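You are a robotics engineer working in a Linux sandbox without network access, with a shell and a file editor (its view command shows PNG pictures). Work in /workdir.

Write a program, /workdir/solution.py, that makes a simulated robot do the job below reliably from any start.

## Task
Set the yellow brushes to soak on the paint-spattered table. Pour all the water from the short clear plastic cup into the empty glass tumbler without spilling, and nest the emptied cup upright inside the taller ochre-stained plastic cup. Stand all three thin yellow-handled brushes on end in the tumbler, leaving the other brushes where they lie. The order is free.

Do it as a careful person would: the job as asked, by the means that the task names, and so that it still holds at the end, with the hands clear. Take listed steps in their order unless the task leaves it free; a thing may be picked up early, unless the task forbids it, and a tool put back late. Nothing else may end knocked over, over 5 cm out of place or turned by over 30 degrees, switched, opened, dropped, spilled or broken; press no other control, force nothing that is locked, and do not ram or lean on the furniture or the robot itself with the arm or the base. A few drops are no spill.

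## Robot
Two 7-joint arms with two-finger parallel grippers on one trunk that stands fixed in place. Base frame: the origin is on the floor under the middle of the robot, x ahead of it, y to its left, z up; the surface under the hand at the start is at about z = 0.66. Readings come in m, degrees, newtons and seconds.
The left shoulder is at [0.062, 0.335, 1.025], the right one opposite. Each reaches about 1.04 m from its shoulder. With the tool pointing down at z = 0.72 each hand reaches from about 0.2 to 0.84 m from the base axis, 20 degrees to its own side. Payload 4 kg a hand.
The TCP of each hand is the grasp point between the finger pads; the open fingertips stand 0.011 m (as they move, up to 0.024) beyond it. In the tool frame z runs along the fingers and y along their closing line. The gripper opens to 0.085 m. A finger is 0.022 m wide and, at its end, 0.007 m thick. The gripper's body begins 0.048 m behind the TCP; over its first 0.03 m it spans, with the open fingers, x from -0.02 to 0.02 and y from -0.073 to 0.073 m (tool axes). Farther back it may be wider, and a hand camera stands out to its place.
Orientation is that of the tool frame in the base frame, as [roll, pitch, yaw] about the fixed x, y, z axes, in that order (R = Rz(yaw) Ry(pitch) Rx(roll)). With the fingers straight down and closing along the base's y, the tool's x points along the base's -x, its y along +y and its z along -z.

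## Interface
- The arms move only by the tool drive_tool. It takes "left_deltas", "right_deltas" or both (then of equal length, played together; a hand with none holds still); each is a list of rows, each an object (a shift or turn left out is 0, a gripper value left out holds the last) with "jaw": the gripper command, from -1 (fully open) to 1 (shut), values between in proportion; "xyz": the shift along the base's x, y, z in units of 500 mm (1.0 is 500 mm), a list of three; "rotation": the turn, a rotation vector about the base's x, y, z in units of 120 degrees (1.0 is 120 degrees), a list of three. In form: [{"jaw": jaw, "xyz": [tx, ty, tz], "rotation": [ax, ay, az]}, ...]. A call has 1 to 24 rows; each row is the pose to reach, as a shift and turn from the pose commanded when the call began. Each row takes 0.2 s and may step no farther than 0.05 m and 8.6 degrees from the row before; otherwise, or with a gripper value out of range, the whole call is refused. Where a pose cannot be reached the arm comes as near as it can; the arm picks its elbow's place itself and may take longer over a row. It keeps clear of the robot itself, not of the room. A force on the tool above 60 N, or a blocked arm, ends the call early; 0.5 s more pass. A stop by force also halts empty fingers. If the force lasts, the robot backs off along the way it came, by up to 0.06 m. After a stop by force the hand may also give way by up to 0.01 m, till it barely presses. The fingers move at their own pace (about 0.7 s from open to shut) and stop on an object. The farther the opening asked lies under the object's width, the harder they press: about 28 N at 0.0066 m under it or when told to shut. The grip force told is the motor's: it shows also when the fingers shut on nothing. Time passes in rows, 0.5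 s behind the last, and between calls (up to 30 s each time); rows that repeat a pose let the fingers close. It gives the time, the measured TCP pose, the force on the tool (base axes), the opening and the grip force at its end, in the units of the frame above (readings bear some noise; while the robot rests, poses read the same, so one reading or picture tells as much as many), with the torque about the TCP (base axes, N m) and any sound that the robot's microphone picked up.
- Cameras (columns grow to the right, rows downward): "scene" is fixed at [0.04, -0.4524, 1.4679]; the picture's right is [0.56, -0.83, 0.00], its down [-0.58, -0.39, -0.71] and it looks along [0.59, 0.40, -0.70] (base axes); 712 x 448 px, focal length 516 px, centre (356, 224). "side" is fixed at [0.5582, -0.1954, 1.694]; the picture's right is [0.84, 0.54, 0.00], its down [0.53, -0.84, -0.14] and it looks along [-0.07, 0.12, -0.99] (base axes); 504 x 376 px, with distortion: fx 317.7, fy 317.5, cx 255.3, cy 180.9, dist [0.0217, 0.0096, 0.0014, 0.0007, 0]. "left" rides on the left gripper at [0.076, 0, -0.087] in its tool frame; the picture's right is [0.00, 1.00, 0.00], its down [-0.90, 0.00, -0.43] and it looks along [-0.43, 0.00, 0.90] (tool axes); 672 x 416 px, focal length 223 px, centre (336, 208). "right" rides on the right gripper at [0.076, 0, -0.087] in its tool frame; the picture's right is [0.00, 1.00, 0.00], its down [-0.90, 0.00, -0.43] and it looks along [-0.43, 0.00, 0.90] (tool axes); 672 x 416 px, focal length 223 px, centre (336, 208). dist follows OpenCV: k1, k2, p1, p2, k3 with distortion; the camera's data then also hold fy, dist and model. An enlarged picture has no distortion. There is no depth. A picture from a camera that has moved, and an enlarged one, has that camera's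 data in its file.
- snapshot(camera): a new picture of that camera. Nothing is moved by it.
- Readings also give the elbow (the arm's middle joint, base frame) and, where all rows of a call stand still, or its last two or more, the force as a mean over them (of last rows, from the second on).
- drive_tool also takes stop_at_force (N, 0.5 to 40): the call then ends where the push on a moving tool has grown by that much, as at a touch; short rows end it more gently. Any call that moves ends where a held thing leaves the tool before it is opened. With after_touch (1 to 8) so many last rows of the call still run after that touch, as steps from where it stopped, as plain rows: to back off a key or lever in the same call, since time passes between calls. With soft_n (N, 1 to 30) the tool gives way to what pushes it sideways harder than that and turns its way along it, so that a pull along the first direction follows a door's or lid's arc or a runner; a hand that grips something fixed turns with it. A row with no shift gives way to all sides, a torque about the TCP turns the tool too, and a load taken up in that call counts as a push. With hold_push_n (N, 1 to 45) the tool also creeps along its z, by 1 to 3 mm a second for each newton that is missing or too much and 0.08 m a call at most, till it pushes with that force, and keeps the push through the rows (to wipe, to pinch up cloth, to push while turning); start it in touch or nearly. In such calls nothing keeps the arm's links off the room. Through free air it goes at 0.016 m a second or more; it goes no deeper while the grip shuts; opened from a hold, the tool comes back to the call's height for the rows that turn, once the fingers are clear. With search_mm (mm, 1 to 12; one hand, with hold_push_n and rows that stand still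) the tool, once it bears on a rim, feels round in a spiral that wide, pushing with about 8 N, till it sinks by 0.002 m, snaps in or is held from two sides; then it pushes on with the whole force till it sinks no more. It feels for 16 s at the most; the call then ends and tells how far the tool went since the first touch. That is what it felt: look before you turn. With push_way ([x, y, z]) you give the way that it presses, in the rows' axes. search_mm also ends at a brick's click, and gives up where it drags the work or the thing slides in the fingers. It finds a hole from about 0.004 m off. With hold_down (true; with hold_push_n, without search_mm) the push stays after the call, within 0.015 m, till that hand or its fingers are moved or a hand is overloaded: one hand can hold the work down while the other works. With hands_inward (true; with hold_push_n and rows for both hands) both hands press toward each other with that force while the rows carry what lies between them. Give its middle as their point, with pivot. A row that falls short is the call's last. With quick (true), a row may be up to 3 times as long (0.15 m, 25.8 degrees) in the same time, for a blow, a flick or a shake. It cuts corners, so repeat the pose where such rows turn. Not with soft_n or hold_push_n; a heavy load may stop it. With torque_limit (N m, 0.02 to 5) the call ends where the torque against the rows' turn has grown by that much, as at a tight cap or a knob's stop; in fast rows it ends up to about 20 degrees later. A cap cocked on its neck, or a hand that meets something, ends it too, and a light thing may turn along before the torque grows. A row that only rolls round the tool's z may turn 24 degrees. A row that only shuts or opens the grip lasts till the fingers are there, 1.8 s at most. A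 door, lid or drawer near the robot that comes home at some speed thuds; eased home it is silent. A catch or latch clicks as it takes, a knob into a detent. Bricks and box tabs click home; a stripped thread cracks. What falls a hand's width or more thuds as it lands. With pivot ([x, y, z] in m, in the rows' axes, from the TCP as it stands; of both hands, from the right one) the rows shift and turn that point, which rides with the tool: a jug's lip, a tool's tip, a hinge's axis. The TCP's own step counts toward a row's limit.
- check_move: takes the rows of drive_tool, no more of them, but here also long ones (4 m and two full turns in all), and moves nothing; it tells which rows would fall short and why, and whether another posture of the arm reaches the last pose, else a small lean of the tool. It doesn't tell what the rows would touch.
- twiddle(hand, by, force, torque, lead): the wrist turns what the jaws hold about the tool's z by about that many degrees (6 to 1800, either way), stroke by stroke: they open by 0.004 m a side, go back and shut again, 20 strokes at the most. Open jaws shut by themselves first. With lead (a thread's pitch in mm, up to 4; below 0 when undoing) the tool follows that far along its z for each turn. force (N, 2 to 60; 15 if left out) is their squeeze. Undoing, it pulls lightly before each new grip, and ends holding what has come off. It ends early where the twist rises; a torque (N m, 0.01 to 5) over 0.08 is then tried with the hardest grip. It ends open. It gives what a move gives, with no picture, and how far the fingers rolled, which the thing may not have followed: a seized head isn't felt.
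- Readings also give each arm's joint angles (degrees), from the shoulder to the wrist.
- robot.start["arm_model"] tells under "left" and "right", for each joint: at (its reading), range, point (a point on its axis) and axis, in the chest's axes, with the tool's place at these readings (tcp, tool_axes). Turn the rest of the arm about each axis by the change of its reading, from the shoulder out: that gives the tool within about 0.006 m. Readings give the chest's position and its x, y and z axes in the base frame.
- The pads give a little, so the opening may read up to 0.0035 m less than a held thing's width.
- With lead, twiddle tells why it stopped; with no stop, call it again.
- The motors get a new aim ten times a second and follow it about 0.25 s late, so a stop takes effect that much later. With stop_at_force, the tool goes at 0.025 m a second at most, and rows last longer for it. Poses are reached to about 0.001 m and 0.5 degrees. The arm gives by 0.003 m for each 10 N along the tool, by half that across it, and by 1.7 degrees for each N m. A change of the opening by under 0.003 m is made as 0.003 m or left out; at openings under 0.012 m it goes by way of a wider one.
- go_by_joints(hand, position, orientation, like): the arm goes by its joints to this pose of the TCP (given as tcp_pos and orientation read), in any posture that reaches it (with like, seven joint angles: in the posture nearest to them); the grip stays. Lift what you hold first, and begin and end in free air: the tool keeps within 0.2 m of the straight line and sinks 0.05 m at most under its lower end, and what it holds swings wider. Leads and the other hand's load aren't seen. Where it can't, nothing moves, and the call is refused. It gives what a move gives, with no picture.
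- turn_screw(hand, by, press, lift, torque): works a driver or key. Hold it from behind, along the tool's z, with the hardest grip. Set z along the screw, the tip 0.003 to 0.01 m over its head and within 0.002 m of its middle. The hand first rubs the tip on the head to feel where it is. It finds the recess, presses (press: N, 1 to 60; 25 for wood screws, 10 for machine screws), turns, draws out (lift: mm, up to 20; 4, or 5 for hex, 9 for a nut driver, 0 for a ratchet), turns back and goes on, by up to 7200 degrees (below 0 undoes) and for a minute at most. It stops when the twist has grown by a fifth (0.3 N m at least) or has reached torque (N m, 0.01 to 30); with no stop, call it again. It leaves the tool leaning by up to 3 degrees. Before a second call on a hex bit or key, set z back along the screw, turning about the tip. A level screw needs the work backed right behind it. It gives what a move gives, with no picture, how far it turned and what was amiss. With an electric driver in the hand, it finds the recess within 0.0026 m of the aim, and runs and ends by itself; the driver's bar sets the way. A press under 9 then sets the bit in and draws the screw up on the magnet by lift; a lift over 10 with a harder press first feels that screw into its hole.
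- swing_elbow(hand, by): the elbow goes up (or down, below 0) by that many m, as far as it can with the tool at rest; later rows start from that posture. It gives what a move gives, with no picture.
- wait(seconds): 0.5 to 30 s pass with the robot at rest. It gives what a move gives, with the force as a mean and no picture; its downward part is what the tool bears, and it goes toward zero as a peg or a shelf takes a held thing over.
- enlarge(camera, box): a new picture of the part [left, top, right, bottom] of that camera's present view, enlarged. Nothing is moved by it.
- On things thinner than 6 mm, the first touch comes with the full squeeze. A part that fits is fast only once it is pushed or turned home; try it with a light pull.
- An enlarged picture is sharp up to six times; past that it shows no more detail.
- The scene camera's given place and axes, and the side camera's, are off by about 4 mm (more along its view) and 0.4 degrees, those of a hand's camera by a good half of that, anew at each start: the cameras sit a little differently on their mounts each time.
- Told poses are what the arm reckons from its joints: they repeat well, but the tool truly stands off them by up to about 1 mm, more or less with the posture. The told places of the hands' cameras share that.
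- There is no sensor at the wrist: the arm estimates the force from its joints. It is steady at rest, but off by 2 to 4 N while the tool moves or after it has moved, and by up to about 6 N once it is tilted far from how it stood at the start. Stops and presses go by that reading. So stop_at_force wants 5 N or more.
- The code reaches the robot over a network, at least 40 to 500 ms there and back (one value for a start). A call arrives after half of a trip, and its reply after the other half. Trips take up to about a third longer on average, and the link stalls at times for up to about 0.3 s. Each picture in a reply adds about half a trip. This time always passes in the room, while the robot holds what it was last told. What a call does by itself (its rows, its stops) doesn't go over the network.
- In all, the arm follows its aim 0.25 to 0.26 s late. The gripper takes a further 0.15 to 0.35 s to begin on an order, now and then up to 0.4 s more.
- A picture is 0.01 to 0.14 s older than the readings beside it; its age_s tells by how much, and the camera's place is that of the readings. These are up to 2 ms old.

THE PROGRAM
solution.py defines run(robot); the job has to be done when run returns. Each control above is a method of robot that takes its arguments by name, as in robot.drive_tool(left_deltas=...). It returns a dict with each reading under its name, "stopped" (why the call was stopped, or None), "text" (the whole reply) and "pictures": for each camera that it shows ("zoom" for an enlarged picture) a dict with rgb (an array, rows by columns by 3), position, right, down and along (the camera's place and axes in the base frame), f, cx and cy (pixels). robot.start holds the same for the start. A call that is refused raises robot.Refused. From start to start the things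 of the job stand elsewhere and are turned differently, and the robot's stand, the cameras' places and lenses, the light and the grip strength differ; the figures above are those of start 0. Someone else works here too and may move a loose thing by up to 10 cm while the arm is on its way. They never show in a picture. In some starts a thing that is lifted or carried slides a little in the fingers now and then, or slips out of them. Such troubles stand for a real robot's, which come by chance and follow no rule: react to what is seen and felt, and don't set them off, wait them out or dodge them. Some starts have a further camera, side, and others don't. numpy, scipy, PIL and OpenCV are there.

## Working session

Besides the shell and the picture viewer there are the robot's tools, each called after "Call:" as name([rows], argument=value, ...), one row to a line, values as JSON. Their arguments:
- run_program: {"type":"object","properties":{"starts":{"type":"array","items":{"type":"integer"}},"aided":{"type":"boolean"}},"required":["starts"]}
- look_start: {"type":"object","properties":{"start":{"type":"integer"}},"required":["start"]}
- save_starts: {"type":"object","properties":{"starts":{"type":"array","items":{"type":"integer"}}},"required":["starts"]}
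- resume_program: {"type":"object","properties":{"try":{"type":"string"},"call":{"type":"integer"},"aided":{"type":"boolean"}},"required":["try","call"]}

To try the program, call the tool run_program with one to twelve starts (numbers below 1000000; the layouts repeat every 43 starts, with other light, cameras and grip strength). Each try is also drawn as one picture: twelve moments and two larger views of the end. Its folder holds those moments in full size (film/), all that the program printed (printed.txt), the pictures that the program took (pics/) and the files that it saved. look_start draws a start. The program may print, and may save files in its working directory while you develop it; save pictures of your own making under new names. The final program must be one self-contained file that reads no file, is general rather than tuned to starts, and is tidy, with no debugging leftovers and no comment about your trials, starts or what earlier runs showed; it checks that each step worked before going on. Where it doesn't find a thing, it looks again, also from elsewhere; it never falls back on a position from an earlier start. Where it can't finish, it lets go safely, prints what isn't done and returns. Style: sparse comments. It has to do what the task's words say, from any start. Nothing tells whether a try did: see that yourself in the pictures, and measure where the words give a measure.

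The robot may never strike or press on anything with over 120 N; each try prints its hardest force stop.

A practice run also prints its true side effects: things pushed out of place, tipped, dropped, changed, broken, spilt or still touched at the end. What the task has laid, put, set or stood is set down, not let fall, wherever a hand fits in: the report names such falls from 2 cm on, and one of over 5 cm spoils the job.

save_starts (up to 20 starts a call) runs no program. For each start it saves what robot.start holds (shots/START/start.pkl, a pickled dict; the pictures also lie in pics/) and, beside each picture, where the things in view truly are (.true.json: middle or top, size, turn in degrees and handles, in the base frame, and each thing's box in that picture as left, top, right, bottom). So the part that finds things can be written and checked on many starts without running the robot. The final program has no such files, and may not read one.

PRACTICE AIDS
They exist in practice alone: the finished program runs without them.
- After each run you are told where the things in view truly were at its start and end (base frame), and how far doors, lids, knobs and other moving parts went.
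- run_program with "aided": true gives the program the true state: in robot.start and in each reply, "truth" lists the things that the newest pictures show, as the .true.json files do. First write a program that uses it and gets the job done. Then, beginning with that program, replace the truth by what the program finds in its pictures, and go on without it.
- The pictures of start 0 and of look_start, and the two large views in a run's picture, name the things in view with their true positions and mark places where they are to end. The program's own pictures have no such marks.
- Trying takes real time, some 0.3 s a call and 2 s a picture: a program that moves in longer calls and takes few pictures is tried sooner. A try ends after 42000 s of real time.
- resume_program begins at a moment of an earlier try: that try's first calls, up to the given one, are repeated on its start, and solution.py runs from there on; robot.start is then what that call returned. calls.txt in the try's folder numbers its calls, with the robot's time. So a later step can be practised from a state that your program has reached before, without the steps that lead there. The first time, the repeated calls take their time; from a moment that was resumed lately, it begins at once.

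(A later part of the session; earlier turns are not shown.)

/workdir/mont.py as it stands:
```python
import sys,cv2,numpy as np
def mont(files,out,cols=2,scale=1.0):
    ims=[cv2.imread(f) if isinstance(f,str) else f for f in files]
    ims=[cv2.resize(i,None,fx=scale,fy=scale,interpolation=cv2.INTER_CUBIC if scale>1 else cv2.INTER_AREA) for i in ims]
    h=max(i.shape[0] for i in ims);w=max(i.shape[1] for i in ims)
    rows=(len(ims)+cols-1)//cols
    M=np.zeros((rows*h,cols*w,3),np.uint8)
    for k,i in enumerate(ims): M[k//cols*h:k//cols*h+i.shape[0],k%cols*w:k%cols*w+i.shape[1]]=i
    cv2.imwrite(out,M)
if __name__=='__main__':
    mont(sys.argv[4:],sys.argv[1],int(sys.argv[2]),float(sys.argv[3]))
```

View /workdir/v/a.png

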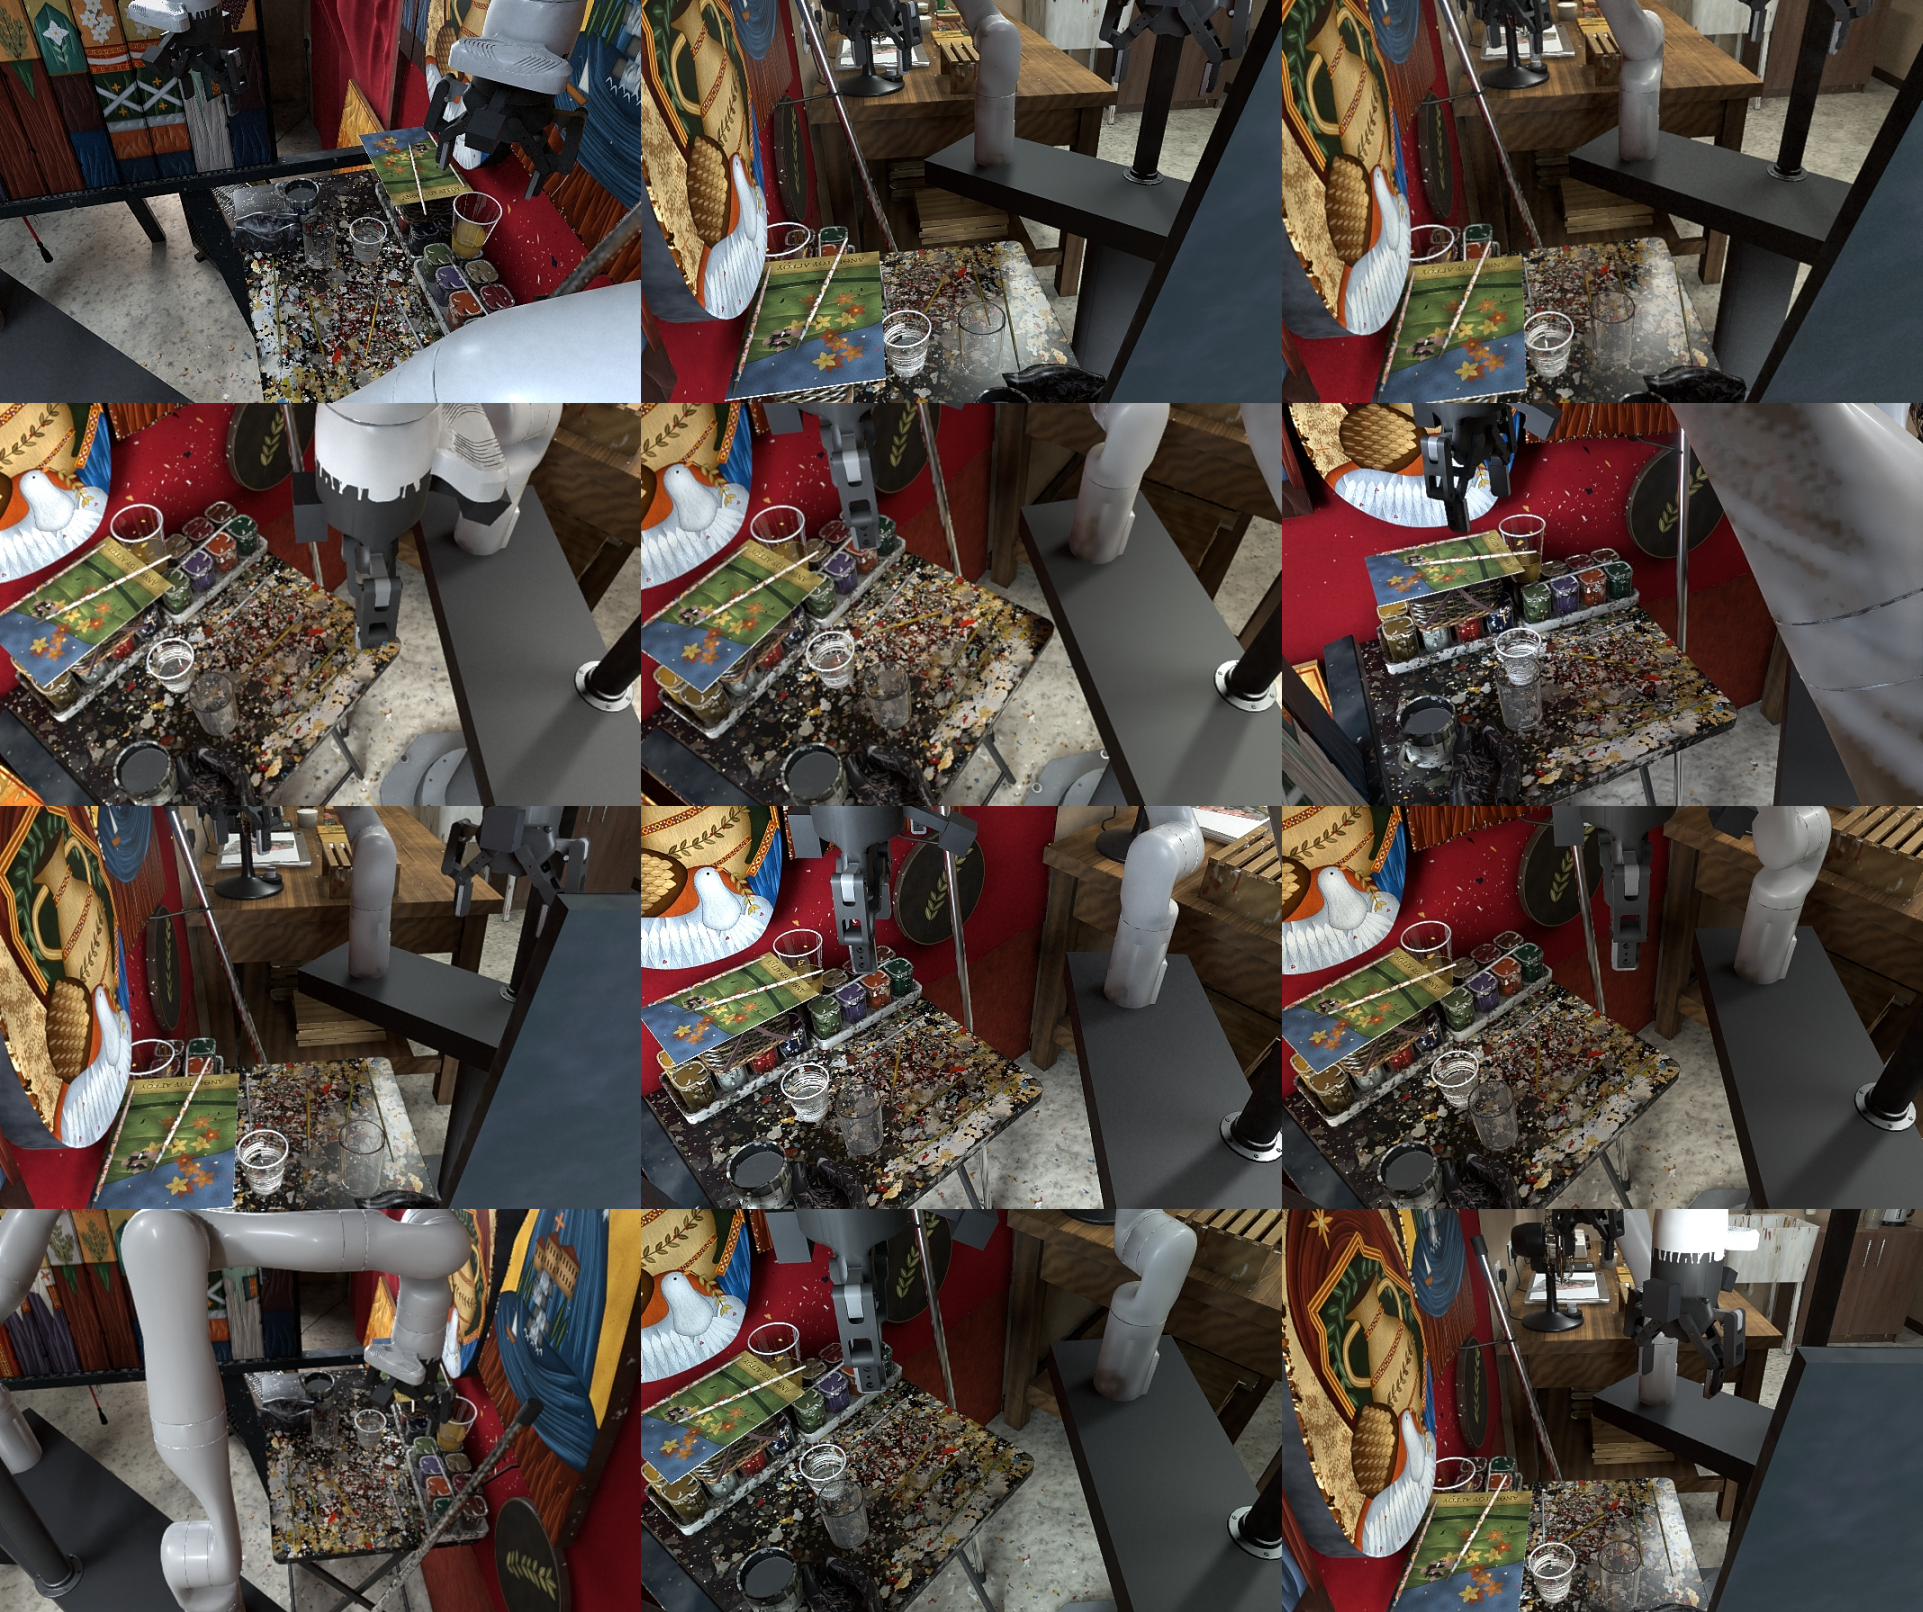

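```bash
cd /workdir; cat > tab.py <<'E'
import pickle,json,glob,numpy as np
def truth(s):
    th={}
    for f in glob.glob(f'shots/{s}/pics/*.true.json'):
        for t in json.load(open(f))['things']:
            th[(t['name'],tuple(t.get('centre',t.get('top',[0]))))]=t
    return [th[k] for k in sorted(th)]
if __name__=='__main__':
  names={}
  for s in range(43):
    try: d=pickle.load(open(f'shots/{s}/start.pkl','rb'))
    except: continue
    T=truth(s)
    for t in T: names[t['name']]=t
    g=lambda n:[t for t in T if t['name']==n]
    o=g('waterfall panel')[0]
    off=np.array(o['centre'][:2])-[0.571,-0.522]
    f=lambda t:'(%.3f %.3f)'%(t['centre'][0]-off[0],t['centre'][1]-off[1])
    print(s,len(d['pictures']),'off',off.round(3),o['yaw'],'G',f(g('brush glass')[0]),'W',f(g('plastic water cup')[0]),'O',f(g('ochre-stained cup')[0]),' '.join('%d:%s%d'%(t['size'][0]*1000,f(t),t['yaw']) for t in sorted(g('fine brush'),key=lambda t:t['size'][0]) if t['centre'][2]<0.7), np.round(d['right_tcp_pos'],2), np.round(d['left_tcp_pos'],2))
  for n,t in names.items(): print(t)
E
python3 tab.py
```

```text
0 4 off [0. 0.] -135.0 G (0.594 -0.071) W (0.658 -0.163) O (0.711 -0.350) 168:(0.533 -0.237)26 193:(0.453 -0.196)23 260:(0.439 -0.105)-136 [ 0.45 -0.3   1.1 ] [0.46 0.07 1.12]
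1 4 off [-0.035  0.035] -135.0 G (0.596 -0.082) W (0.657 -0.162) O (0.710 -0.350) 168:(0.523 -0.251)17 193:(0.442 -0.173)-135 260:(0.444 -0.079)-140 [ 0.42 -0.35  1.13] [0.45 0.08 1.07]
2 4 off [-0.035  0.035] -135.0 G (0.594 -0.070) W (0.657 -0.162) O (0.710 -0.350) 168:(0.531 -0.220)18 193:(0.442 -0.173)-135 260:(0.468 -0.095)38 [ 0.46 -0.29  1.07] [0.44 0.12 1.11]
3 4 off [-0.035  0.035] -135.0 G (0.579 -0.100) W (0.657 -0.162) O (0.710 -0.350) 168:(0.488 -0.219)-135 193:(0.442 -0.173)-135 260:(0.427 -0.053)35 [ 0.41 -0.35  1.08] [0.37 0.08 1.14]
4 4 off [-0.035  0.035] -135.0 G (0.594 -0.070) W (0.665 -0.149) O (0.710 -0.350) 168:(0.488 -0.219)-135 193:(0.433 -0.136)49 260:(0.403 -0.120)-135 [ 0.41 -0.36  1.09] [0.37 0.09 1.16]
5 4 off [-0.106 -0.035] -135.0 G (0.577 -0.077) W (0.658 -0.163) O (0.711 -0.350) 168:(0.500 -0.257)-170 193:(0.430 -0.183)48 260:(0.440 -0.111)48 [ 0.39 -0.49  1.11] [ 0.46 -0.05  1.15]
6 4 off [-0.035  0.035] -135.0 G (0.594 -0.070) W (0.637 -0.159) O (0.710 -0.350) 168:(0.494 -0.245)-178 193:(0.444 -0.145)-151 260:(0.403 -0.120)-135 [ 0.37 -0.28  1.16] [0.54 0.03 1.07]
7 4 off [-0.035  0.035] -135.0 G (0.561 -0.049) W (0.657 -0.162) O (0.710 -0.350) 168:(0.514 -0.196)41 193:(0.435 -0.164)31 260:(0.403 -0.120)-135 [ 0.44 -0.32  1.12] [0.45 0.1  1.11]
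8 4 off [-0.035  0.035] -135.0 G (0.565 -0.068) W (0.662 -0.123) O (0.710 -0.350) 168:(0.531 -0.215)90 193:(0.442 -0.173)-135 260:(0.403 -0.120)-135 [ 0.44 -0.32  1.09] [0.46 0.06 1.13]
9 4 off [-0.035  0.035] -135.0 G (0.582 -0.063) W (0.651 -0.142) O (0.710 -0.350) 168:(0.524 -0.224)-89 193:(0.442 -0.173)-135 260:(0.399 -0.129)-137 [ 0.39 -0.24  1.12] [0.37 0.08 1.16]
10 4 off [ 0.    -0.071] -135.0 G (0.594 -0.070) W (0.658 -0.162) O (0.711 -0.350) 168:(0.485 -0.199)65 193:(0.450 -0.143)48 260:(0.403 -0.120)-135 [ 0.42 -0.44  1.09] [0.54 0.02 1.12]
11 4 off [-0.035 -0.036] -135.0 G (0.594 -0.070) W (0.631 -0.160) O (0.710 -0.349) 168:(0.483 -0.195)-122 193:(0.442 -0.173)-135 260:(0.378 -0.139)-129 [ 0.43 -0.46  1.11] [0.46 0.04 1.17]
12 4 off [-0.035  0.035] -135.0 G (0.594 -0.070) W (0.657 -0.162) O (0.710 -0.350) 168:(0.502 -0.227)173 193:(0.442 -0.152)-135 260:(0.403 -0.120)-135 [ 0.36 -0.29  1.17] [0.54 0.03 1.1 ]
13 4 off [-0.071  0.   ] -135.0 G (0.580 -0.093) W (0.658 -0.163) O (0.711 -0.350) 168:(0.478 -0.241)-154 193:(0.442 -0.173)-135 260:(0.443 -0.076)-124 [ 0.43 -0.46  1.14] [0.37 0.06 1.15]
14 4 off [-0.035  0.035] -135.0 G (0.604 -0.078) W (0.657 -0.162) O (0.710 -0.350) 168:(0.489 -0.176)32 193:(0.412 -0.169)-137 260:(0.402 -0.095)33 [ 0.38 -0.26  1.12] [0.54 0.05 1.08]
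15 4 off [-0.035  0.035] -135.0 G (0.560 -0.065) W (0.665 -0.116) O (0.710 -0.350) 168:(0.441 -0.203)-136 193:(0.442 -0.173)-135 260:(0.394 -0.125)46 [ 0.42 -0.34  1.08] [0.45 0.09 1.11]
16 4 off [-0.035  0.035] -135.0 G (0.594 -0.070) W (0.661 -0.130) O (0.710 -0.350) 168:(0.510 -0.188)55 193:(0.426 -0.188)36 260:(0.398 -0.114)30 [ 0.39 -0.25  1.11] [0.45 0.08 1.09]
17 4 off [-0.035  0.035] -135.0 G (0.569 -0.068) W (0.674 -0.118) O (0.710 -0.350) 168:(0.514 -0.218)-99 193:(0.442 -0.173)-135 260:(0.415 -0.080)-127 [ 0.38 -0.25  1.11] [0.46 0.05 1.15]
18 4 off [-0.035  0.035] -135.0 G (0.564 -0.070) W (0.681 -0.123) O (0.710 -0.350) 168:(0.534 -0.231)4 193:(0.442 -0.173)-135 260:(0.411 -0.076)53 [ 0.44 -0.33  1.09] [0.45 0.07 1.12]
19 4 off [-0.035 -0.035] -135.0 G (0.594 -0.071) W (0.647 -0.149) O (0.710 -0.350) 168:(0.488 -0.219)-135 193:(0.472 -0.160)31 260:(0.403 -0.120)-135 [ 0.43 -0.44  1.16] [0.46 0.05 1.17]
20 4 off [-0.035  0.035] -135.0 G (0.571 -0.060) W (0.649 -0.139) O (0.710 -0.350) 168:(0.490 -0.200)-142 193:(0.442 -0.183)-146 260:(0.403 -0.120)-135 [ 0.39 -0.24  1.11] [0.45 0.11 1.06]Traceback (most recent call last):
  File "/workdir/tab.py", line 16, in <module>
    o=g('waterfall panel')[0]
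      ~~~~~~~~~~~~~~~~~~~~^^^
IndexError: list index out of range
```

```bash
cd /workdir; sed -i "s/o=g('waterfall panel')\[0\]/o=g('ochre-stained cup')[0]/; s/-\[0.571,-0.522\]/-[0.711,-0.350]/" tab.py; python3 tab.py | tail -n +22
```

```text
21 4 off [0.089 0.505] -90.0 G (0.431 -0.235) W (0.541 -0.255) O (0.711 -0.350) 168:(0.458 -0.368)72 193:(0.396 -0.415)-90 260:(0.336 -0.442)75 [ 0.38 -0.01  1.07] [0.41 0.36 1.15]
22 4 off [-0.036 -0.106] -135.0 G (0.544 -0.055) W (0.629 -0.151) O (0.711 -0.350) 168:(0.483 -0.202)-126 193:(0.404 -0.146)48 260:(0.427 -0.063)40 [ 0.34 -0.47  1.07] [ 0.45 -0.07  1.1 ]
23 4 off [-0.036  0.035] -135.0 G (0.595 -0.070) W (0.658 -0.162) O (0.711 -0.350) 168:(0.513 -0.246)-174 193:(0.443 -0.173)-135 260:(0.438 -0.102)35 [ 0.44 -0.31  1.09] [0.46 0.03 1.17]
24 4 off [-0.071  0.   ] -135.0 G (0.594 -0.071) W (0.658 -0.163) O (0.711 -0.350) 168:(0.524 -0.234)-119 193:(0.475 -0.187)41 260:(0.412 -0.133)53 [ 0.45 -0.44  1.14] [0.37 0.06 1.15]
25 4 off [-0.036  0.035] -135.0 G (0.595 -0.070) W (0.658 -0.162) O (0.711 -0.350) 168:(0.489 -0.219)-135 193:(0.443 -0.173)-135 260:(0.404 -0.120)-135 [ 0.48 -0.4   1.07] [0.54 0.03 1.08]
26 4 off [ 0.035 -0.035] -135.0 G (0.616 -0.067) W (0.658 -0.163) O (0.711 -0.350) 168:(0.507 -0.265)-142 193:(0.520 -0.193)-138 260:(0.401 -0.147)-140 [ 0.48 -0.46  1.1 ] [ 0.54 -0.01  1.11]
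27 4 off [-0.036  0.035] -135.0 G (0.595 -0.070) W (0.658 -0.162) O (0.711 -0.350) 168:(0.518 -0.223)97 193:(0.443 -0.173)-135 260:(0.408 -0.135)31 [ 0.4  -0.36  1.15] [0.37 0.06 1.14]
28 4 off [0.089 0.505] -90.0 G (0.409 -0.271) W (0.541 -0.255) O (0.711 -0.350) 168:(0.508 -0.401)-109 193:(0.390 -0.437)-107 260:(0.331 -0.405)-90 [ 0.46 -0.06  1.11] [0.37 0.28 1.17]
29 4 off [-0.106 -0.035] -135.0 G (0.594 -0.071) W (0.648 -0.149) O (0.711 -0.350) 168:(0.502 -0.211)50 193:(0.442 -0.174)-135 260:(0.438 -0.085)33 [ 0.37 -0.46  1.17] [ 0.54 -0.04  1.07]
30 4 off [ 0.    -0.071] -135.0 G (0.555 -0.046) W (0.658 -0.162) O (0.711 -0.350) 168:(0.532 -0.218)13 193:(0.439 -0.143)-122 260:(0.403 -0.120)-135 [ 0.44 -0.44  1.07] [ 0.46 -0.03  1.17]
31 4 off [-0.036  0.035] -135.0 G (0.595 -0.070) W (0.658 -0.162) O (0.711 -0.350) 168:(0.516 -0.211)59 193:(0.488 -0.171)40 260:(0.441 -0.096)-125 [ 0.44 -0.33  1.12] [0.36 0.1  1.14]
32 4 off [0.089 0.505] -90.0 G (0.387 -0.246) W (0.480 -0.250) O (0.711 -0.350) 168:(0.434 -0.436)-98 193:(0.396 -0.415)-90 260:(0.331 -0.405)-90 [ 0.38 -0.02  1.11] [0.44 0.4  1.08]
{'name': 'brush glass', 'centre': [0.476, 0.259, 0.71], 'size': [0.07, 0.068, 0.1], 'yaw': 85.0, 'tilt': 0, 'foot_top_z': [0.66, 0.76], 'box': [241, 144, 287, 187]}
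{'name': 'coppered lily slat', 'centre': [0.174, 0.559, 0.979], 'size': [0.079, 0.473, 0.019], 'yaw': 0.0, 'tilt': 78, 'foot_top_z': [0.745, 1.213]}
{'name': 'dark green pot lid', 'centre': [0.512, -0.402, 0.736], 'size': [0.054, 0.054, 0.007], 'yaw': -137.0, 'tilt': 0, 'foot_top_z': [0.732, 0.739], 'box': [110, 191, 140, 216]}
{'name': 'fine brush', 'centre': [0.73, 0.273, 0.849], 'size': [0.224, 0.006, 0.006], 'yaw': 77.0, 'tilt': 0, 'foot_top_z': [0.845, 0.852], 'box': [248, 300, 326, 315]}
{'name': 'grape slat', 'centre': [0.429, 0.559, 0.98], 'size': [0.086, 0.476, 0.019], 'yaw': 0.0, 'tilt': 78, 'foot_top_z': [0.745, 1.215], 'box': [390, 118, 672, 337]}
{'name': 'ochre-stained cup', 'centre': [0.8, 0.155, 0.796], 'size': [0.084, 0.084, 0.113], 'yaw': -90.0, 'tilt': 0, 'foot_top_z': [0.739, 0.853], 'box': [226, 326, 240, 344]}
{'name': 'oval painted panel', 'centre': [0.822, 0.306, 1.15], 'size': [0.337, 0.541, 0.044], 'yaw': -90.0, 'tilt': 90, 'foot_top_z': [0.88, 1.42], 'box': [177, 345, 334, 416]}
{'name': 'pale lily slat', 'centre': [0.341, 0.559, 0.981], 'size': [0.086, 0.478, 0.019], 'yaw': 0.0, 'tilt': 78, 'foot_top_z': [0.745, 1.217], 'box': [395, 0, 672, 151]}
{'name': 'plastic water cup', 'centre': [0.569, 0.255, 0.699], 'size': [0.074, 0.074, 0.078], 'yaw': 97.0, 'tilt': 0, 'foot_top_z': [0.66, 0.738], 'box': [249, 186, 286, 225]}
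{'name': 'red ochre pot lid', 'centre': [0.554, -0.36, 0.736], 'size': [0.054, 0.054, 0.007], 'yaw': -134.0, 'tilt': 0, 'foot_top_z': [0.732, 0.739], 'box': [135, 207, 163, 230]}
{'name': 'square-headed lily slat', 'centre': [0.256, 0.559, 0.982], 'size': [0.08, 0.479, 0.019], 'yaw': 0.0, 'tilt': 78, 'foot_top_z': [0.745, 1.218], 'box': [402, 0, 555, 55]}
{'name': 'water lily slat', 'centre': [0.095, 0.559, 0.979], 'size': [0.075, 0.473, 0.019], 'yaw': 0.0, 'tilt': 78, 'foot_top_z': [0.745, 1.213]}
{'name': 'waterfall panel', 'centre': [0.536, -0.487, 1.274], 'size': [0.394, 0.609, 0.03], 'yaw': -135.0, 'tilt': 90, 'foot_top_z': [0.97, 1.579], 'box': [0, 325, 63, 416]}
{'name': 'paint rag', 'centre': [0.433, 0.356, 0.678], 'corners': [[0.509, 0.372, 0.688], [0.371, 0.421, 0.668], [0.351, 0.341, 0.658], [0.486, 0.314, 0.662]], 'top_z': 0.706, 'own_corners': [[0.351, 0.341, 0.658], [0.486, 0.314, 0.662], [0.51, 0.36, 0.664], [0.38, 0.394, 0.661]], 'lies_open': 0.35, 'box': [289, 96, 346, 176]}
{'name': 'round painted panel', 'centre': [0.47, -0.704, 0.82], 'size': [0.26, 0.29, 0.016], 'yaw': -135.0, 'tilt': 90, 'foot_top_z': [0.675, 0.965], 'box': [0, 107, 93, 203]}
{'name': 'burnt umber pot lid', 'centre': [0.59, -0.55, 0.736], 'size': [0.054, 0.054, 0.007], 'yaw': -134.0, 'tilt': 0, 'foot_top_z': [0.732, 0.739], 'box': [116, 180, 144, 204]}
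{'name': 'violet pot lid', 'centre': [0.631, -0.424, 0.736], 'size': [0.054, 0.054, 0.007], 'yaw': -136.0, 'tilt': 0, 'foot_top_z': [0.732, 0.739], 'box': [172, 196, 198, 219]}
{'name': 'picture card', 'centre': [0.738, 0.318, 0.845], 'size': [0.232, 0.16, 0.001], 'yaw': -90.0, 'tilt': 0, 'foot_top_z': [0.844, 0.846], 'box': [241, 277, 353, 334]}
{'name': 'rinsing mug', 'centre': [0.51, 0.424, 0.696], 'size': [0.115, 0.08, 0.072], 'yaw': 135.0, 'tilt': 0, 'foot_top_z': [0.66, 0.732], 'box': [321, 159, 367, 206]}
{'name': 'gilded lily slat', 'centre': [0.89, -0.143, 1.182], 'size': [0.084, 0.491, 0.016], 'yaw': -135.0, 'tilt': 90, 'foot_top_z': [0.937, 1.428], 'box': [243, 365, 265, 385]}
{'name': 'wicker basket', 'centre': [0.675, -0.234, 0.792], 'size': [0.155, 0.124, 0.105], 'yaw': -133.0, 'tilt': 0, 'foot_top_z': [0.739, 0.844], 'box': [213, 177, 281, 228]}
```

```bash
cd /workdir; python3 mont.py v/a.png 2 1.3 shots/21/pics/000_{scene,side,left,right}.png shots/32/pics/000_{scene,side}.png
```

```text
(no output)
```

View /workdir/v/a.png

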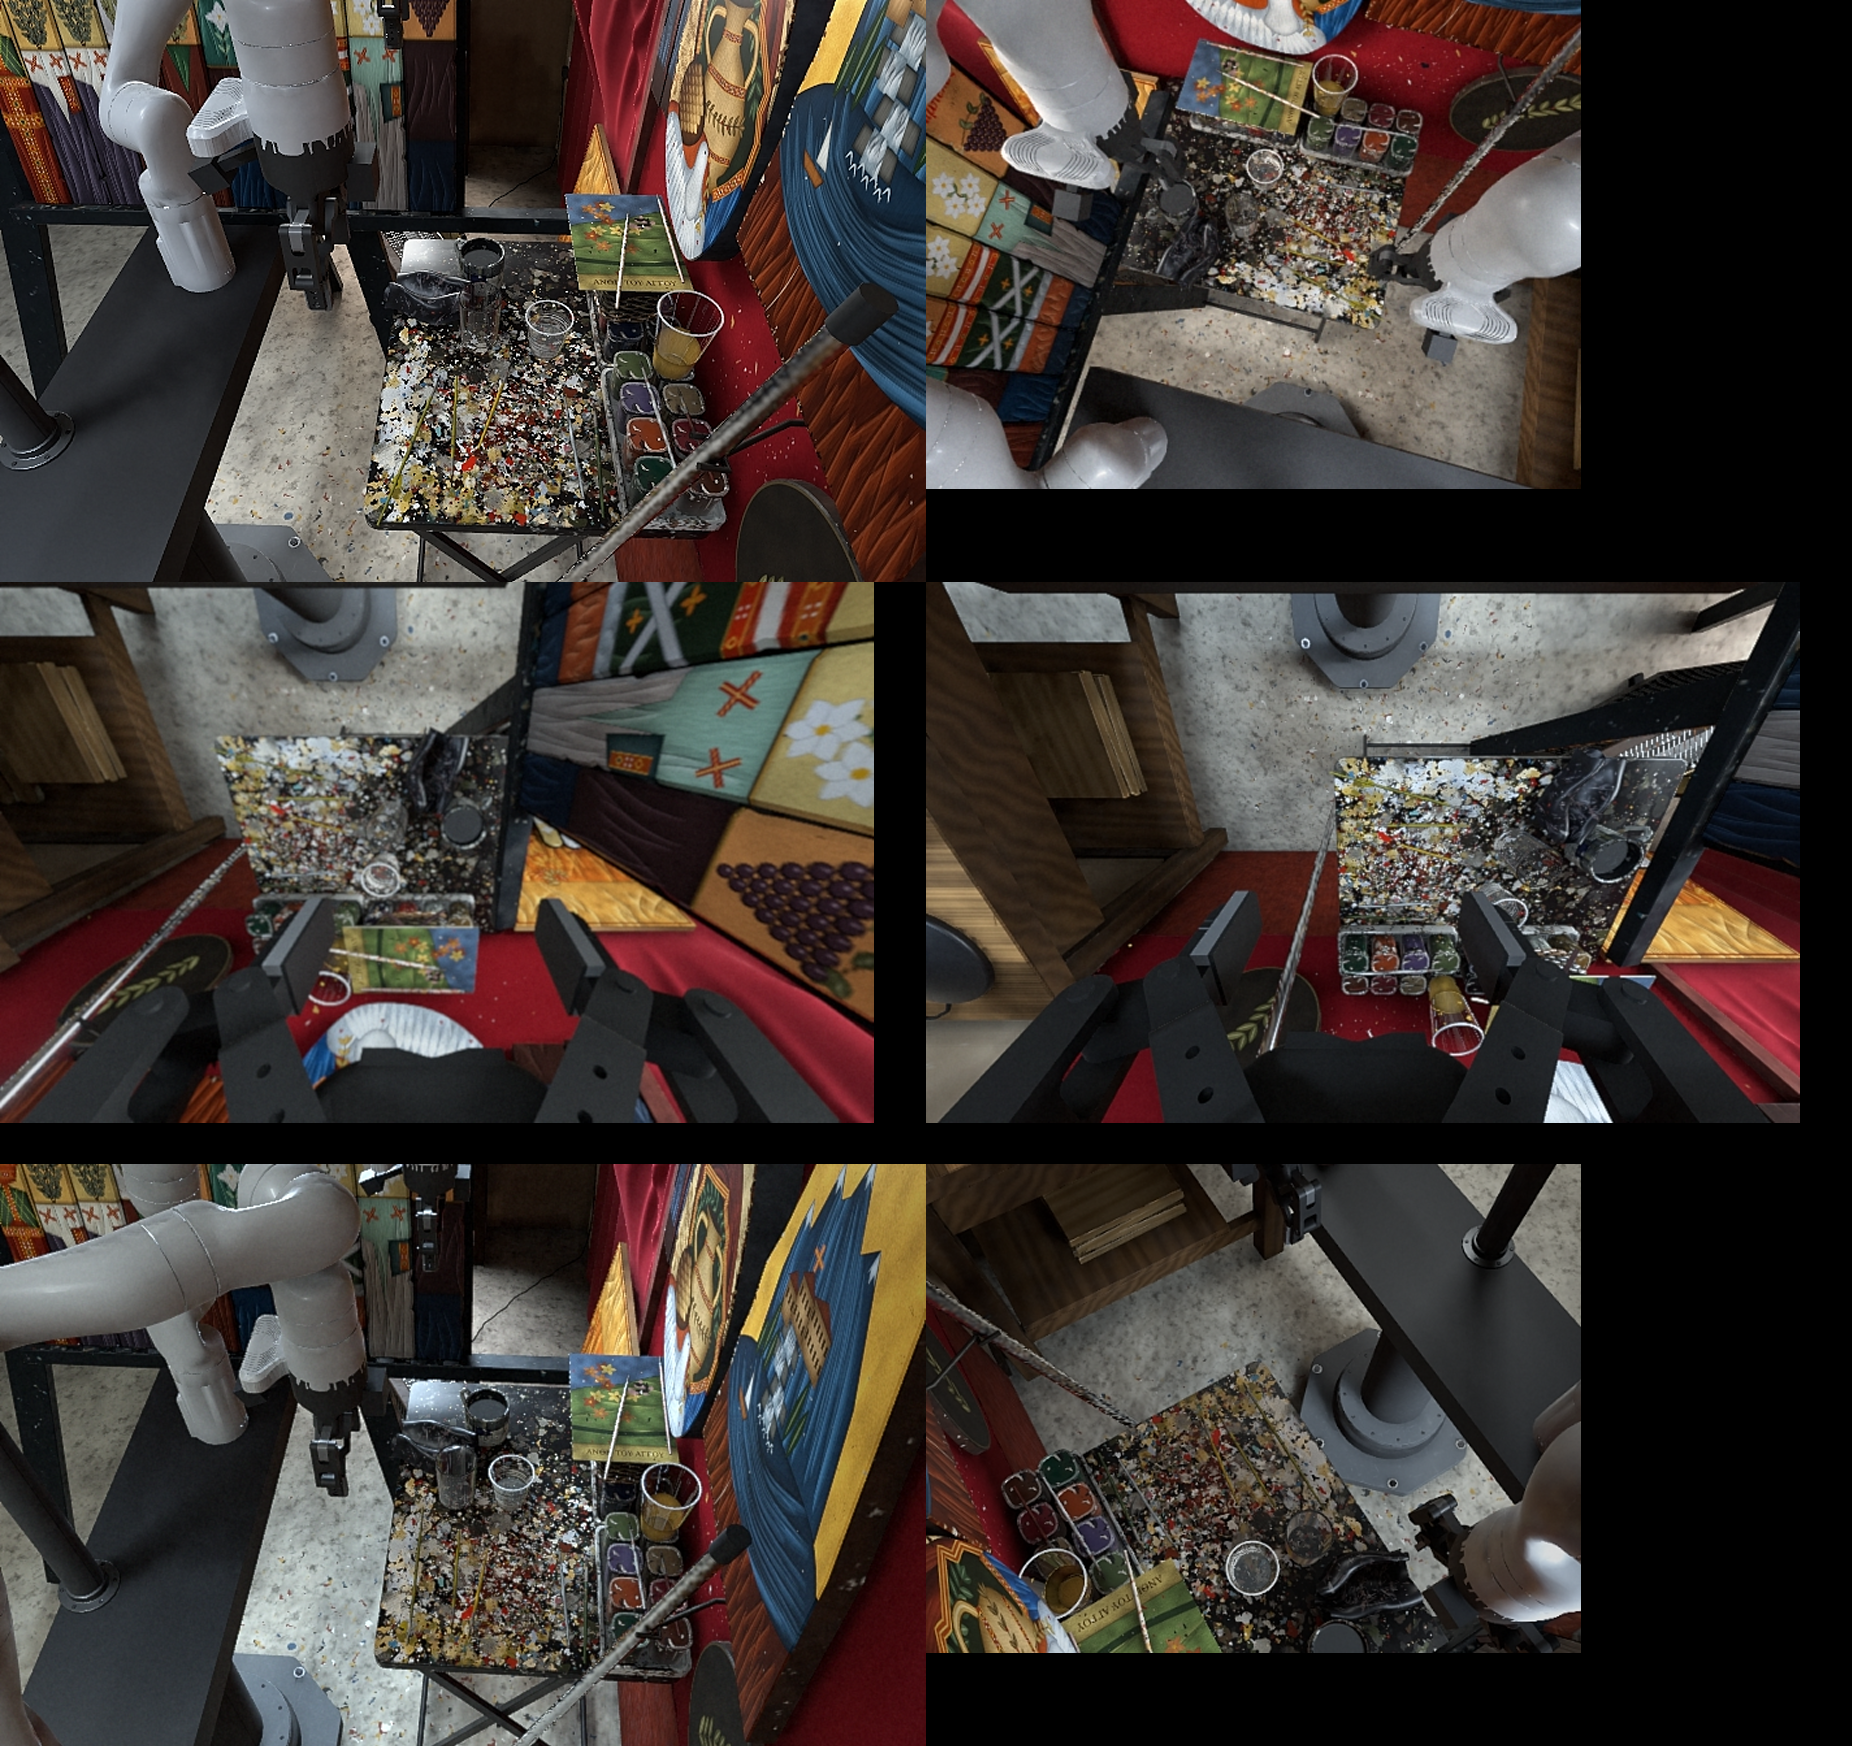

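```bash
cd /workdir; cat > geo.py <<'E'
import pickle,json,glob,numpy as np,cv2
from tab import truth
def frame(s):
    """4x4: table frame (u,v,z; origin under ochre cup) -> base"""
    o=[t for t in truth(s) if t['name']=='ochre-stained cup'][0]
    a=np.radians(o['yaw']+180)
    T=np.eye(4);T[:2,:2]=[[np.cos(a),-np.sin(a)],[np.sin(a),np.cos(a)]];T[:2,3]=o['centre'][:2]
    return T
def load(s): return pickle.load(open(f'shots/{s}/start.pkl','rb'))
def proj(c,P):
    P=np.asarray(P,float)-c['position']
    z=P@c['along'];x=P@c['right']/z;y=P@c['down']/z
    if 'dist' in c:
        k1,k2,p1,p2,k3=c['dist'];r=x*x+y*y;g=1+k1*r+k2*r*r+k3*r**3
        x,y=x*g+2*p1*x*y+p2*(r+2*x*x),y*g+p1*(r+2*y*y)+2*p2*x*y
    return np.stack([c['cx']+c['f']*x,c['cy']+c.get('fy',c['f'])*y],-1)
def ray(c,px):
    d=np.array(c['along'])+np.array(c['right'])*(px[0]-c['cx'])/c['f']+np.array(c['down'])*(px[1]-c['cy'])/c.get('fy',c['f'])
    return d/np.linalg.norm(d)
def tb(T,P): return np.asarray(P)@T[:3,:3].T+T[:3,3]
def bt(T,P): return (np.asarray(P)-T[:3,3])@T[:3,:3]
def ortho(c,T,z,u=(-0.3,0.45),v=(-0.1,0.5),res=0.001):
    U,V=np.meshgrid(np.arange(u[0],u[1],res),np.arange(v[1],v[0],-res))
    p=proj(c,tb(T,np.stack([U,V,np.full_like(U,z)],-1))).astype(np.float32)-0.5
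    return cv2.remap(c['rgb'],p[...,0],p[...,1],cv2.INTER_CUBIC)
def save(f,rgb): cv2.imwrite(f,rgb[...,::-1])
E
python3 - <<'E'
from geo import *
names={}
for s in range(33):
    T=frame(s);d=load(s)
    for t in truth(s):
        if 'centre' in t and 'size' in t and not(t['name'] in('brush glass','plastic water cup') or (t['name']=='fine brush' and t['centre'][2]<0.7)):
            names[(t['name'],t['size'][0])]=(bt(T,t['centre']).round(3),t['size'],round(t['yaw']-np.degrees(np.arctan2(T[1,0],T[0,0])))%360,t['foot_top_z'])
    g=lambda n:bt(T,[t for t in truth(s) if t['name']==n][0]['centre'])[:2].round(3)
    G,W=g('brush glass'),g('plastic water cup')
    print(s,'base',bt(T,[0,0,0])[:2].round(2),'G',G,'W',W,'d %.3f'%np.linalg.norm(G-W),'scene',bt(T,d['pictures']['scene']['position']).round(2),'side',bt(T,d['pictures']['side']['position']).round(2))
for k,v in names.items(): print(k,v)
ims=[]
for s,c in ((32,'side'),(21,'scene')):
    o=ortho(load(s)['pictures'][c],frame(s),0.66,res=0.0008).copy()
    for u in np.arange(-0.3,0.45,0.1): 
        x=int((u+0.3)/0.0008);cv2.line(o,(x,0),(x,12),(0,255,0));cv2.putText(o,'%.1f'%u,(x,25),0,0.5,(0,255,0))
        for v in np.arange(-0.1,0.5,0.1): cv2.drawMarker(o,(x,int((0.5-v)/0.0008)),(0,255,0),cv2.MARKER_CROSS,8)
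    ims.append(o)
save('v/a.png',np.hstack(ims))
E
```

```text
0 base [-0.26  0.75] G [0.115 0.28 ] W [0.095 0.17 ] d 0.112 scene [-0.55  0.4   1.47] side [0.   0.22 1.69]
1 base [-0.25  0.7 ] G [0.109 0.27 ] W [0.095 0.17 ] d 0.101 scene [-0.56  0.43  1.46] side [0.13 0.08 1.65]
2 base [-0.25  0.7 ] G [0.116 0.28 ] W [0.095 0.17 ] d 0.112 scene [0.67 0.16 1.28] side [0.06 0.43 1.66]
3 base [-0.25  0.7 ] G [0.084 0.269] W [0.095 0.17 ] d 0.100 scene [0.63 0.17 1.3 ] side [-0.18  0.58  1.63]
4 base [-0.25  0.7 ] G [0.116 0.28 ] W [0.11  0.174] d 0.106 scene [0.31 0.66 1.52] side [-0.15  0.66  1.99]
5 base [-0.16  0.7 ] G [0.098 0.288] W [0.095 0.17 ] d 0.118 scene [0.4  0.62 1.46] side [-0.11  0.63  1.99]
6 base [-0.25  0.7 ] G [0.116 0.28 ] W [0.083 0.187] d 0.099 scene [0.28 0.89 1.33] side [-0.1   0.24  1.71]
7 base [-0.25  0.7 ] G [0.107 0.318] W [0.095 0.17 ] d 0.148 scene [0.67 0.2  1.34] side [-0.19  0.42  1.68]
8 base [-0.25  0.7 ] G [0.097 0.302] W [0.127 0.194] d 0.112 scene [0.36 0.8  1.41] side [-0.13  0.2   1.71]
9 base [-0.25  0.7 ] G [0.112 0.293] W [0.105 0.189] d 0.104 scene [0.36 0.75 1.45] side [0.09 0.25 1.72]
10 base [-0.21  0.8 ] G [0.115 0.281] W [0.095 0.17 ] d 0.113 scene [-0.82  0.4   1.73] side [0.2  0.27 1.68]
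11 base [-0.21  0.75] G [0.115 0.279] W [0.078 0.19 ] d 0.096 scene [0.37 0.73 1.46] side [0.19 0.11 1.67]
12 base [-0.25  0.7 ] G [0.116 0.28 ] W [0.095 0.17 ] d 0.112 scene [0.66 0.23 1.34] side [-0.03  0.09  1.7 ]
13 base [-0.21  0.7 ] G [0.089 0.274] W [0.095 0.17 ] d 0.104 scene [0.38 0.54 1.54] side [-0.11  0.42  2.06]
14 base [-0.25  0.7 ] G [0.117 0.267] W [0.095 0.17 ] d 0.099 scene [-0.57  0.44  1.47] side [-0.07  0.18  1.71]
15 base [-0.25  0.7 ] G [0.095 0.308] W [0.134 0.197] d 0.118 scene [0.63 0.19 1.39] side [-0.13  0.26  1.71]
16 base [-0.25  0.7 ] G [0.116 0.28 ] W [0.121 0.19 ] d 0.090 scene [0.47 0.94 1.73] side [0.3  0.19 1.65]
17 base [-0.25  0.7 ] G [0.1   0.299] W [0.139 0.19 ] d 0.116 scene [0.36 0.65 1.53] side [0.44 0.23 1.98]
18 base [-0.25  0.7 ] G [0.095 0.301] W [0.14  0.181] d 0.128 scene [-0.54  0.38  1.5 ] side [0.17 0.17 1.69]
19 base [-0.21  0.75] G [0.115 0.279] W [0.098 0.187] d 0.094 scene [0.24 0.91 1.36] side [0.08 0.23 1.72]
20 base [-0.25  0.7 ] G [0.107 0.303] W [0.106 0.192] d 0.111 scene [0.53 0.75 1.81] side [0.14 0.31 1.7 ]
21 base [-0.16  0.8 ] G [0.115 0.28 ] W [0.095 0.17 ] d 0.112 scene [-0.6   0.29  1.46] side [0.   0.58 1.66]
22 base [-0.15  0.8 ] G [0.091 0.327] W [0.083 0.199] d 0.128 scene [0.42 0.53 1.5 ] side [-0.25  0.32  1.68]
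23 base [-0.25  0.7 ] G [0.116 0.28 ] W [0.095 0.17 ] d 0.112 scene [0.31 0.8  1.4 ] side [0.04 0.1  1.68]
24 base [-0.21  0.7 ] G [0.115 0.28 ] W [0.095 0.17 ] d 0.112 scene [0.34 0.77 1.42] side [-0.1   0.36  1.7 ]
25 base [-0.25  0.7 ] G [0.116 0.28 ] W [0.095 0.17 ] d 0.112 scene [0.41 0.55 1.53] side [-0.07  0.22  1.71]
26 base [-0.26  0.8 ] G [0.133 0.267] W [0.095 0.17 ] d 0.104 scene [0.66 0.14 1.29] side [-0.02  0.16  1.7 ]
27 base [-0.25  0.7 ] G [0.116 0.28 ] W [0.095 0.17 ] d 0.112 scene [0.26 1.12 1.61] side [-0.2   0.44  1.66]
28 base [-0.16  0.8 ] G [0.079 0.302] W [0.095 0.17 ] d 0.133 scene [-0.58  0.14  1.47] side [-0.11  0.45  1.69]
29 base [-0.16  0.7 ] G [0.115 0.28 ] W [0.098 0.187] d 0.095 scene [-0.67  0.18  1.39] side [-0.08  0.52  1.7 ]
30 base [-0.21  0.8 ] G [0.105 0.325] W [0.095 0.17 ] d 0.155 scene [-0.7   0.2   1.34] side [0.09 0.15 1.69]
31 base [-0.25  0.7 ] G [0.116 0.28 ] W [0.095 0.17 ] d 0.112 scene [0.43 0.16 1.56] side [-0.08  0.42  2.04]
32 base [-0.16  0.8 ] G [0.104 0.324] W [0.1   0.231] d 0.093 scene [-0.73  0.26  1.79] side [0.21 0.18 1.7 ]
('coppered lily slat', 0.079) (array([0.404, 0.626, 0.979]), [0.079, 0.473, 0.019], 270, [0.745, 1.213])
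('dark green pot lid', 0.054) (array([-0.177,  0.054,  0.736]), [0.054, 0.054, 0.007], 178, [0.732, 0.739])
('fine brush', 0.224) (array([0.118, 0.07 , 0.849]), [0.224, 0.006, 0.006], 347, [0.845, 0.852])
('grape slat', 0.086) (array([0.404, 0.371, 0.98 ]), [0.086, 0.476, 0.019], 270, [0.745, 1.215])
('ochre-stained cup', 0.084) (array([0.   , 0.   , 0.796]), [0.084, 0.084, 0.113], 180, [0.739, 0.853])
('oval painted panel', 0.337) (array([ 0.151, -0.022,  1.15 ]), [0.337, 0.541, 0.044], 180, [0.88, 1.42])
('pale lily slat', 0.086) (array([0.404, 0.459, 0.981]), [0.086, 0.478, 0.019], 270, [0.745, 1.217])
('red ochre pot lid', 0.054) (array([-0.117,  0.054,  0.736]), [0.054, 0.054, 0.007], 181, [0.732, 0.739])
('square-headed lily slat', 0.08) (array([0.404, 0.544, 0.982]), [0.08, 0.479, 0.019], 270, [0.745, 1.218])
('water lily slat', 0.075) (array([0.404, 0.705, 0.979]), [0.075, 0.473, 0.019], 270, [0.745, 1.213])
('waterfall panel', 0.394) (array([-0.22 , -0.023,  1.274]), [0.394, 0.609, 0.03], 180, [0.97, 1.579])
('round painted panel', 0.26) (array([-0.371, -0.03 ,  0.82 ]), [0.26, 0.29, 0.016], 180, [0.675, 0.965])
('fine brush', 0.186) (array([-0.082,  0.037,  0.742]), [0.186, 0.006, 0.006], 5, [0.739, 0.745])
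('burnt umber pot lid', 0.054) (array([-0.177, -0.006,  0.736]), [0.054, 0.054, 0.007], 181, [0.732, 0.739])
('fine brush', 0.146) (array([-0.112, -0.007,  0.742]), [0.146, 0.006, 0.006], 6, [0.739, 0.745])
('violet pot lid', 0.054) (array([-0.059,  0.054,  0.736]), [0.054, 0.054, 0.007], 179, [0.732, 0.739])
('picture card', 0.232) (array([0.163, 0.062, 0.845]), [0.232, 0.16, 0.001], 180, [0.844, 0.846])
('rinsing mug', 0.115) (array([0.269, 0.29 , 0.696]), [0.115, 0.08, 0.072], 45, [0.66, 0.732])
('fine brush', 0.214) (array([ 0.169, -0.008,  0.849]), [0.214, 0.006, 0.006], 359, [0.845, 0.852])
('gilded lily slat', 0.084) (array([ 0.373, -0.03 ,  1.182]), [0.084, 0.491, 0.016], 180, [0.937, 1.428])
('wicker basket', 0.155) (array([0.156, 0.057, 0.792]), [0.155, 0.124, 0.105], 182, [0.739, 0.844])
```

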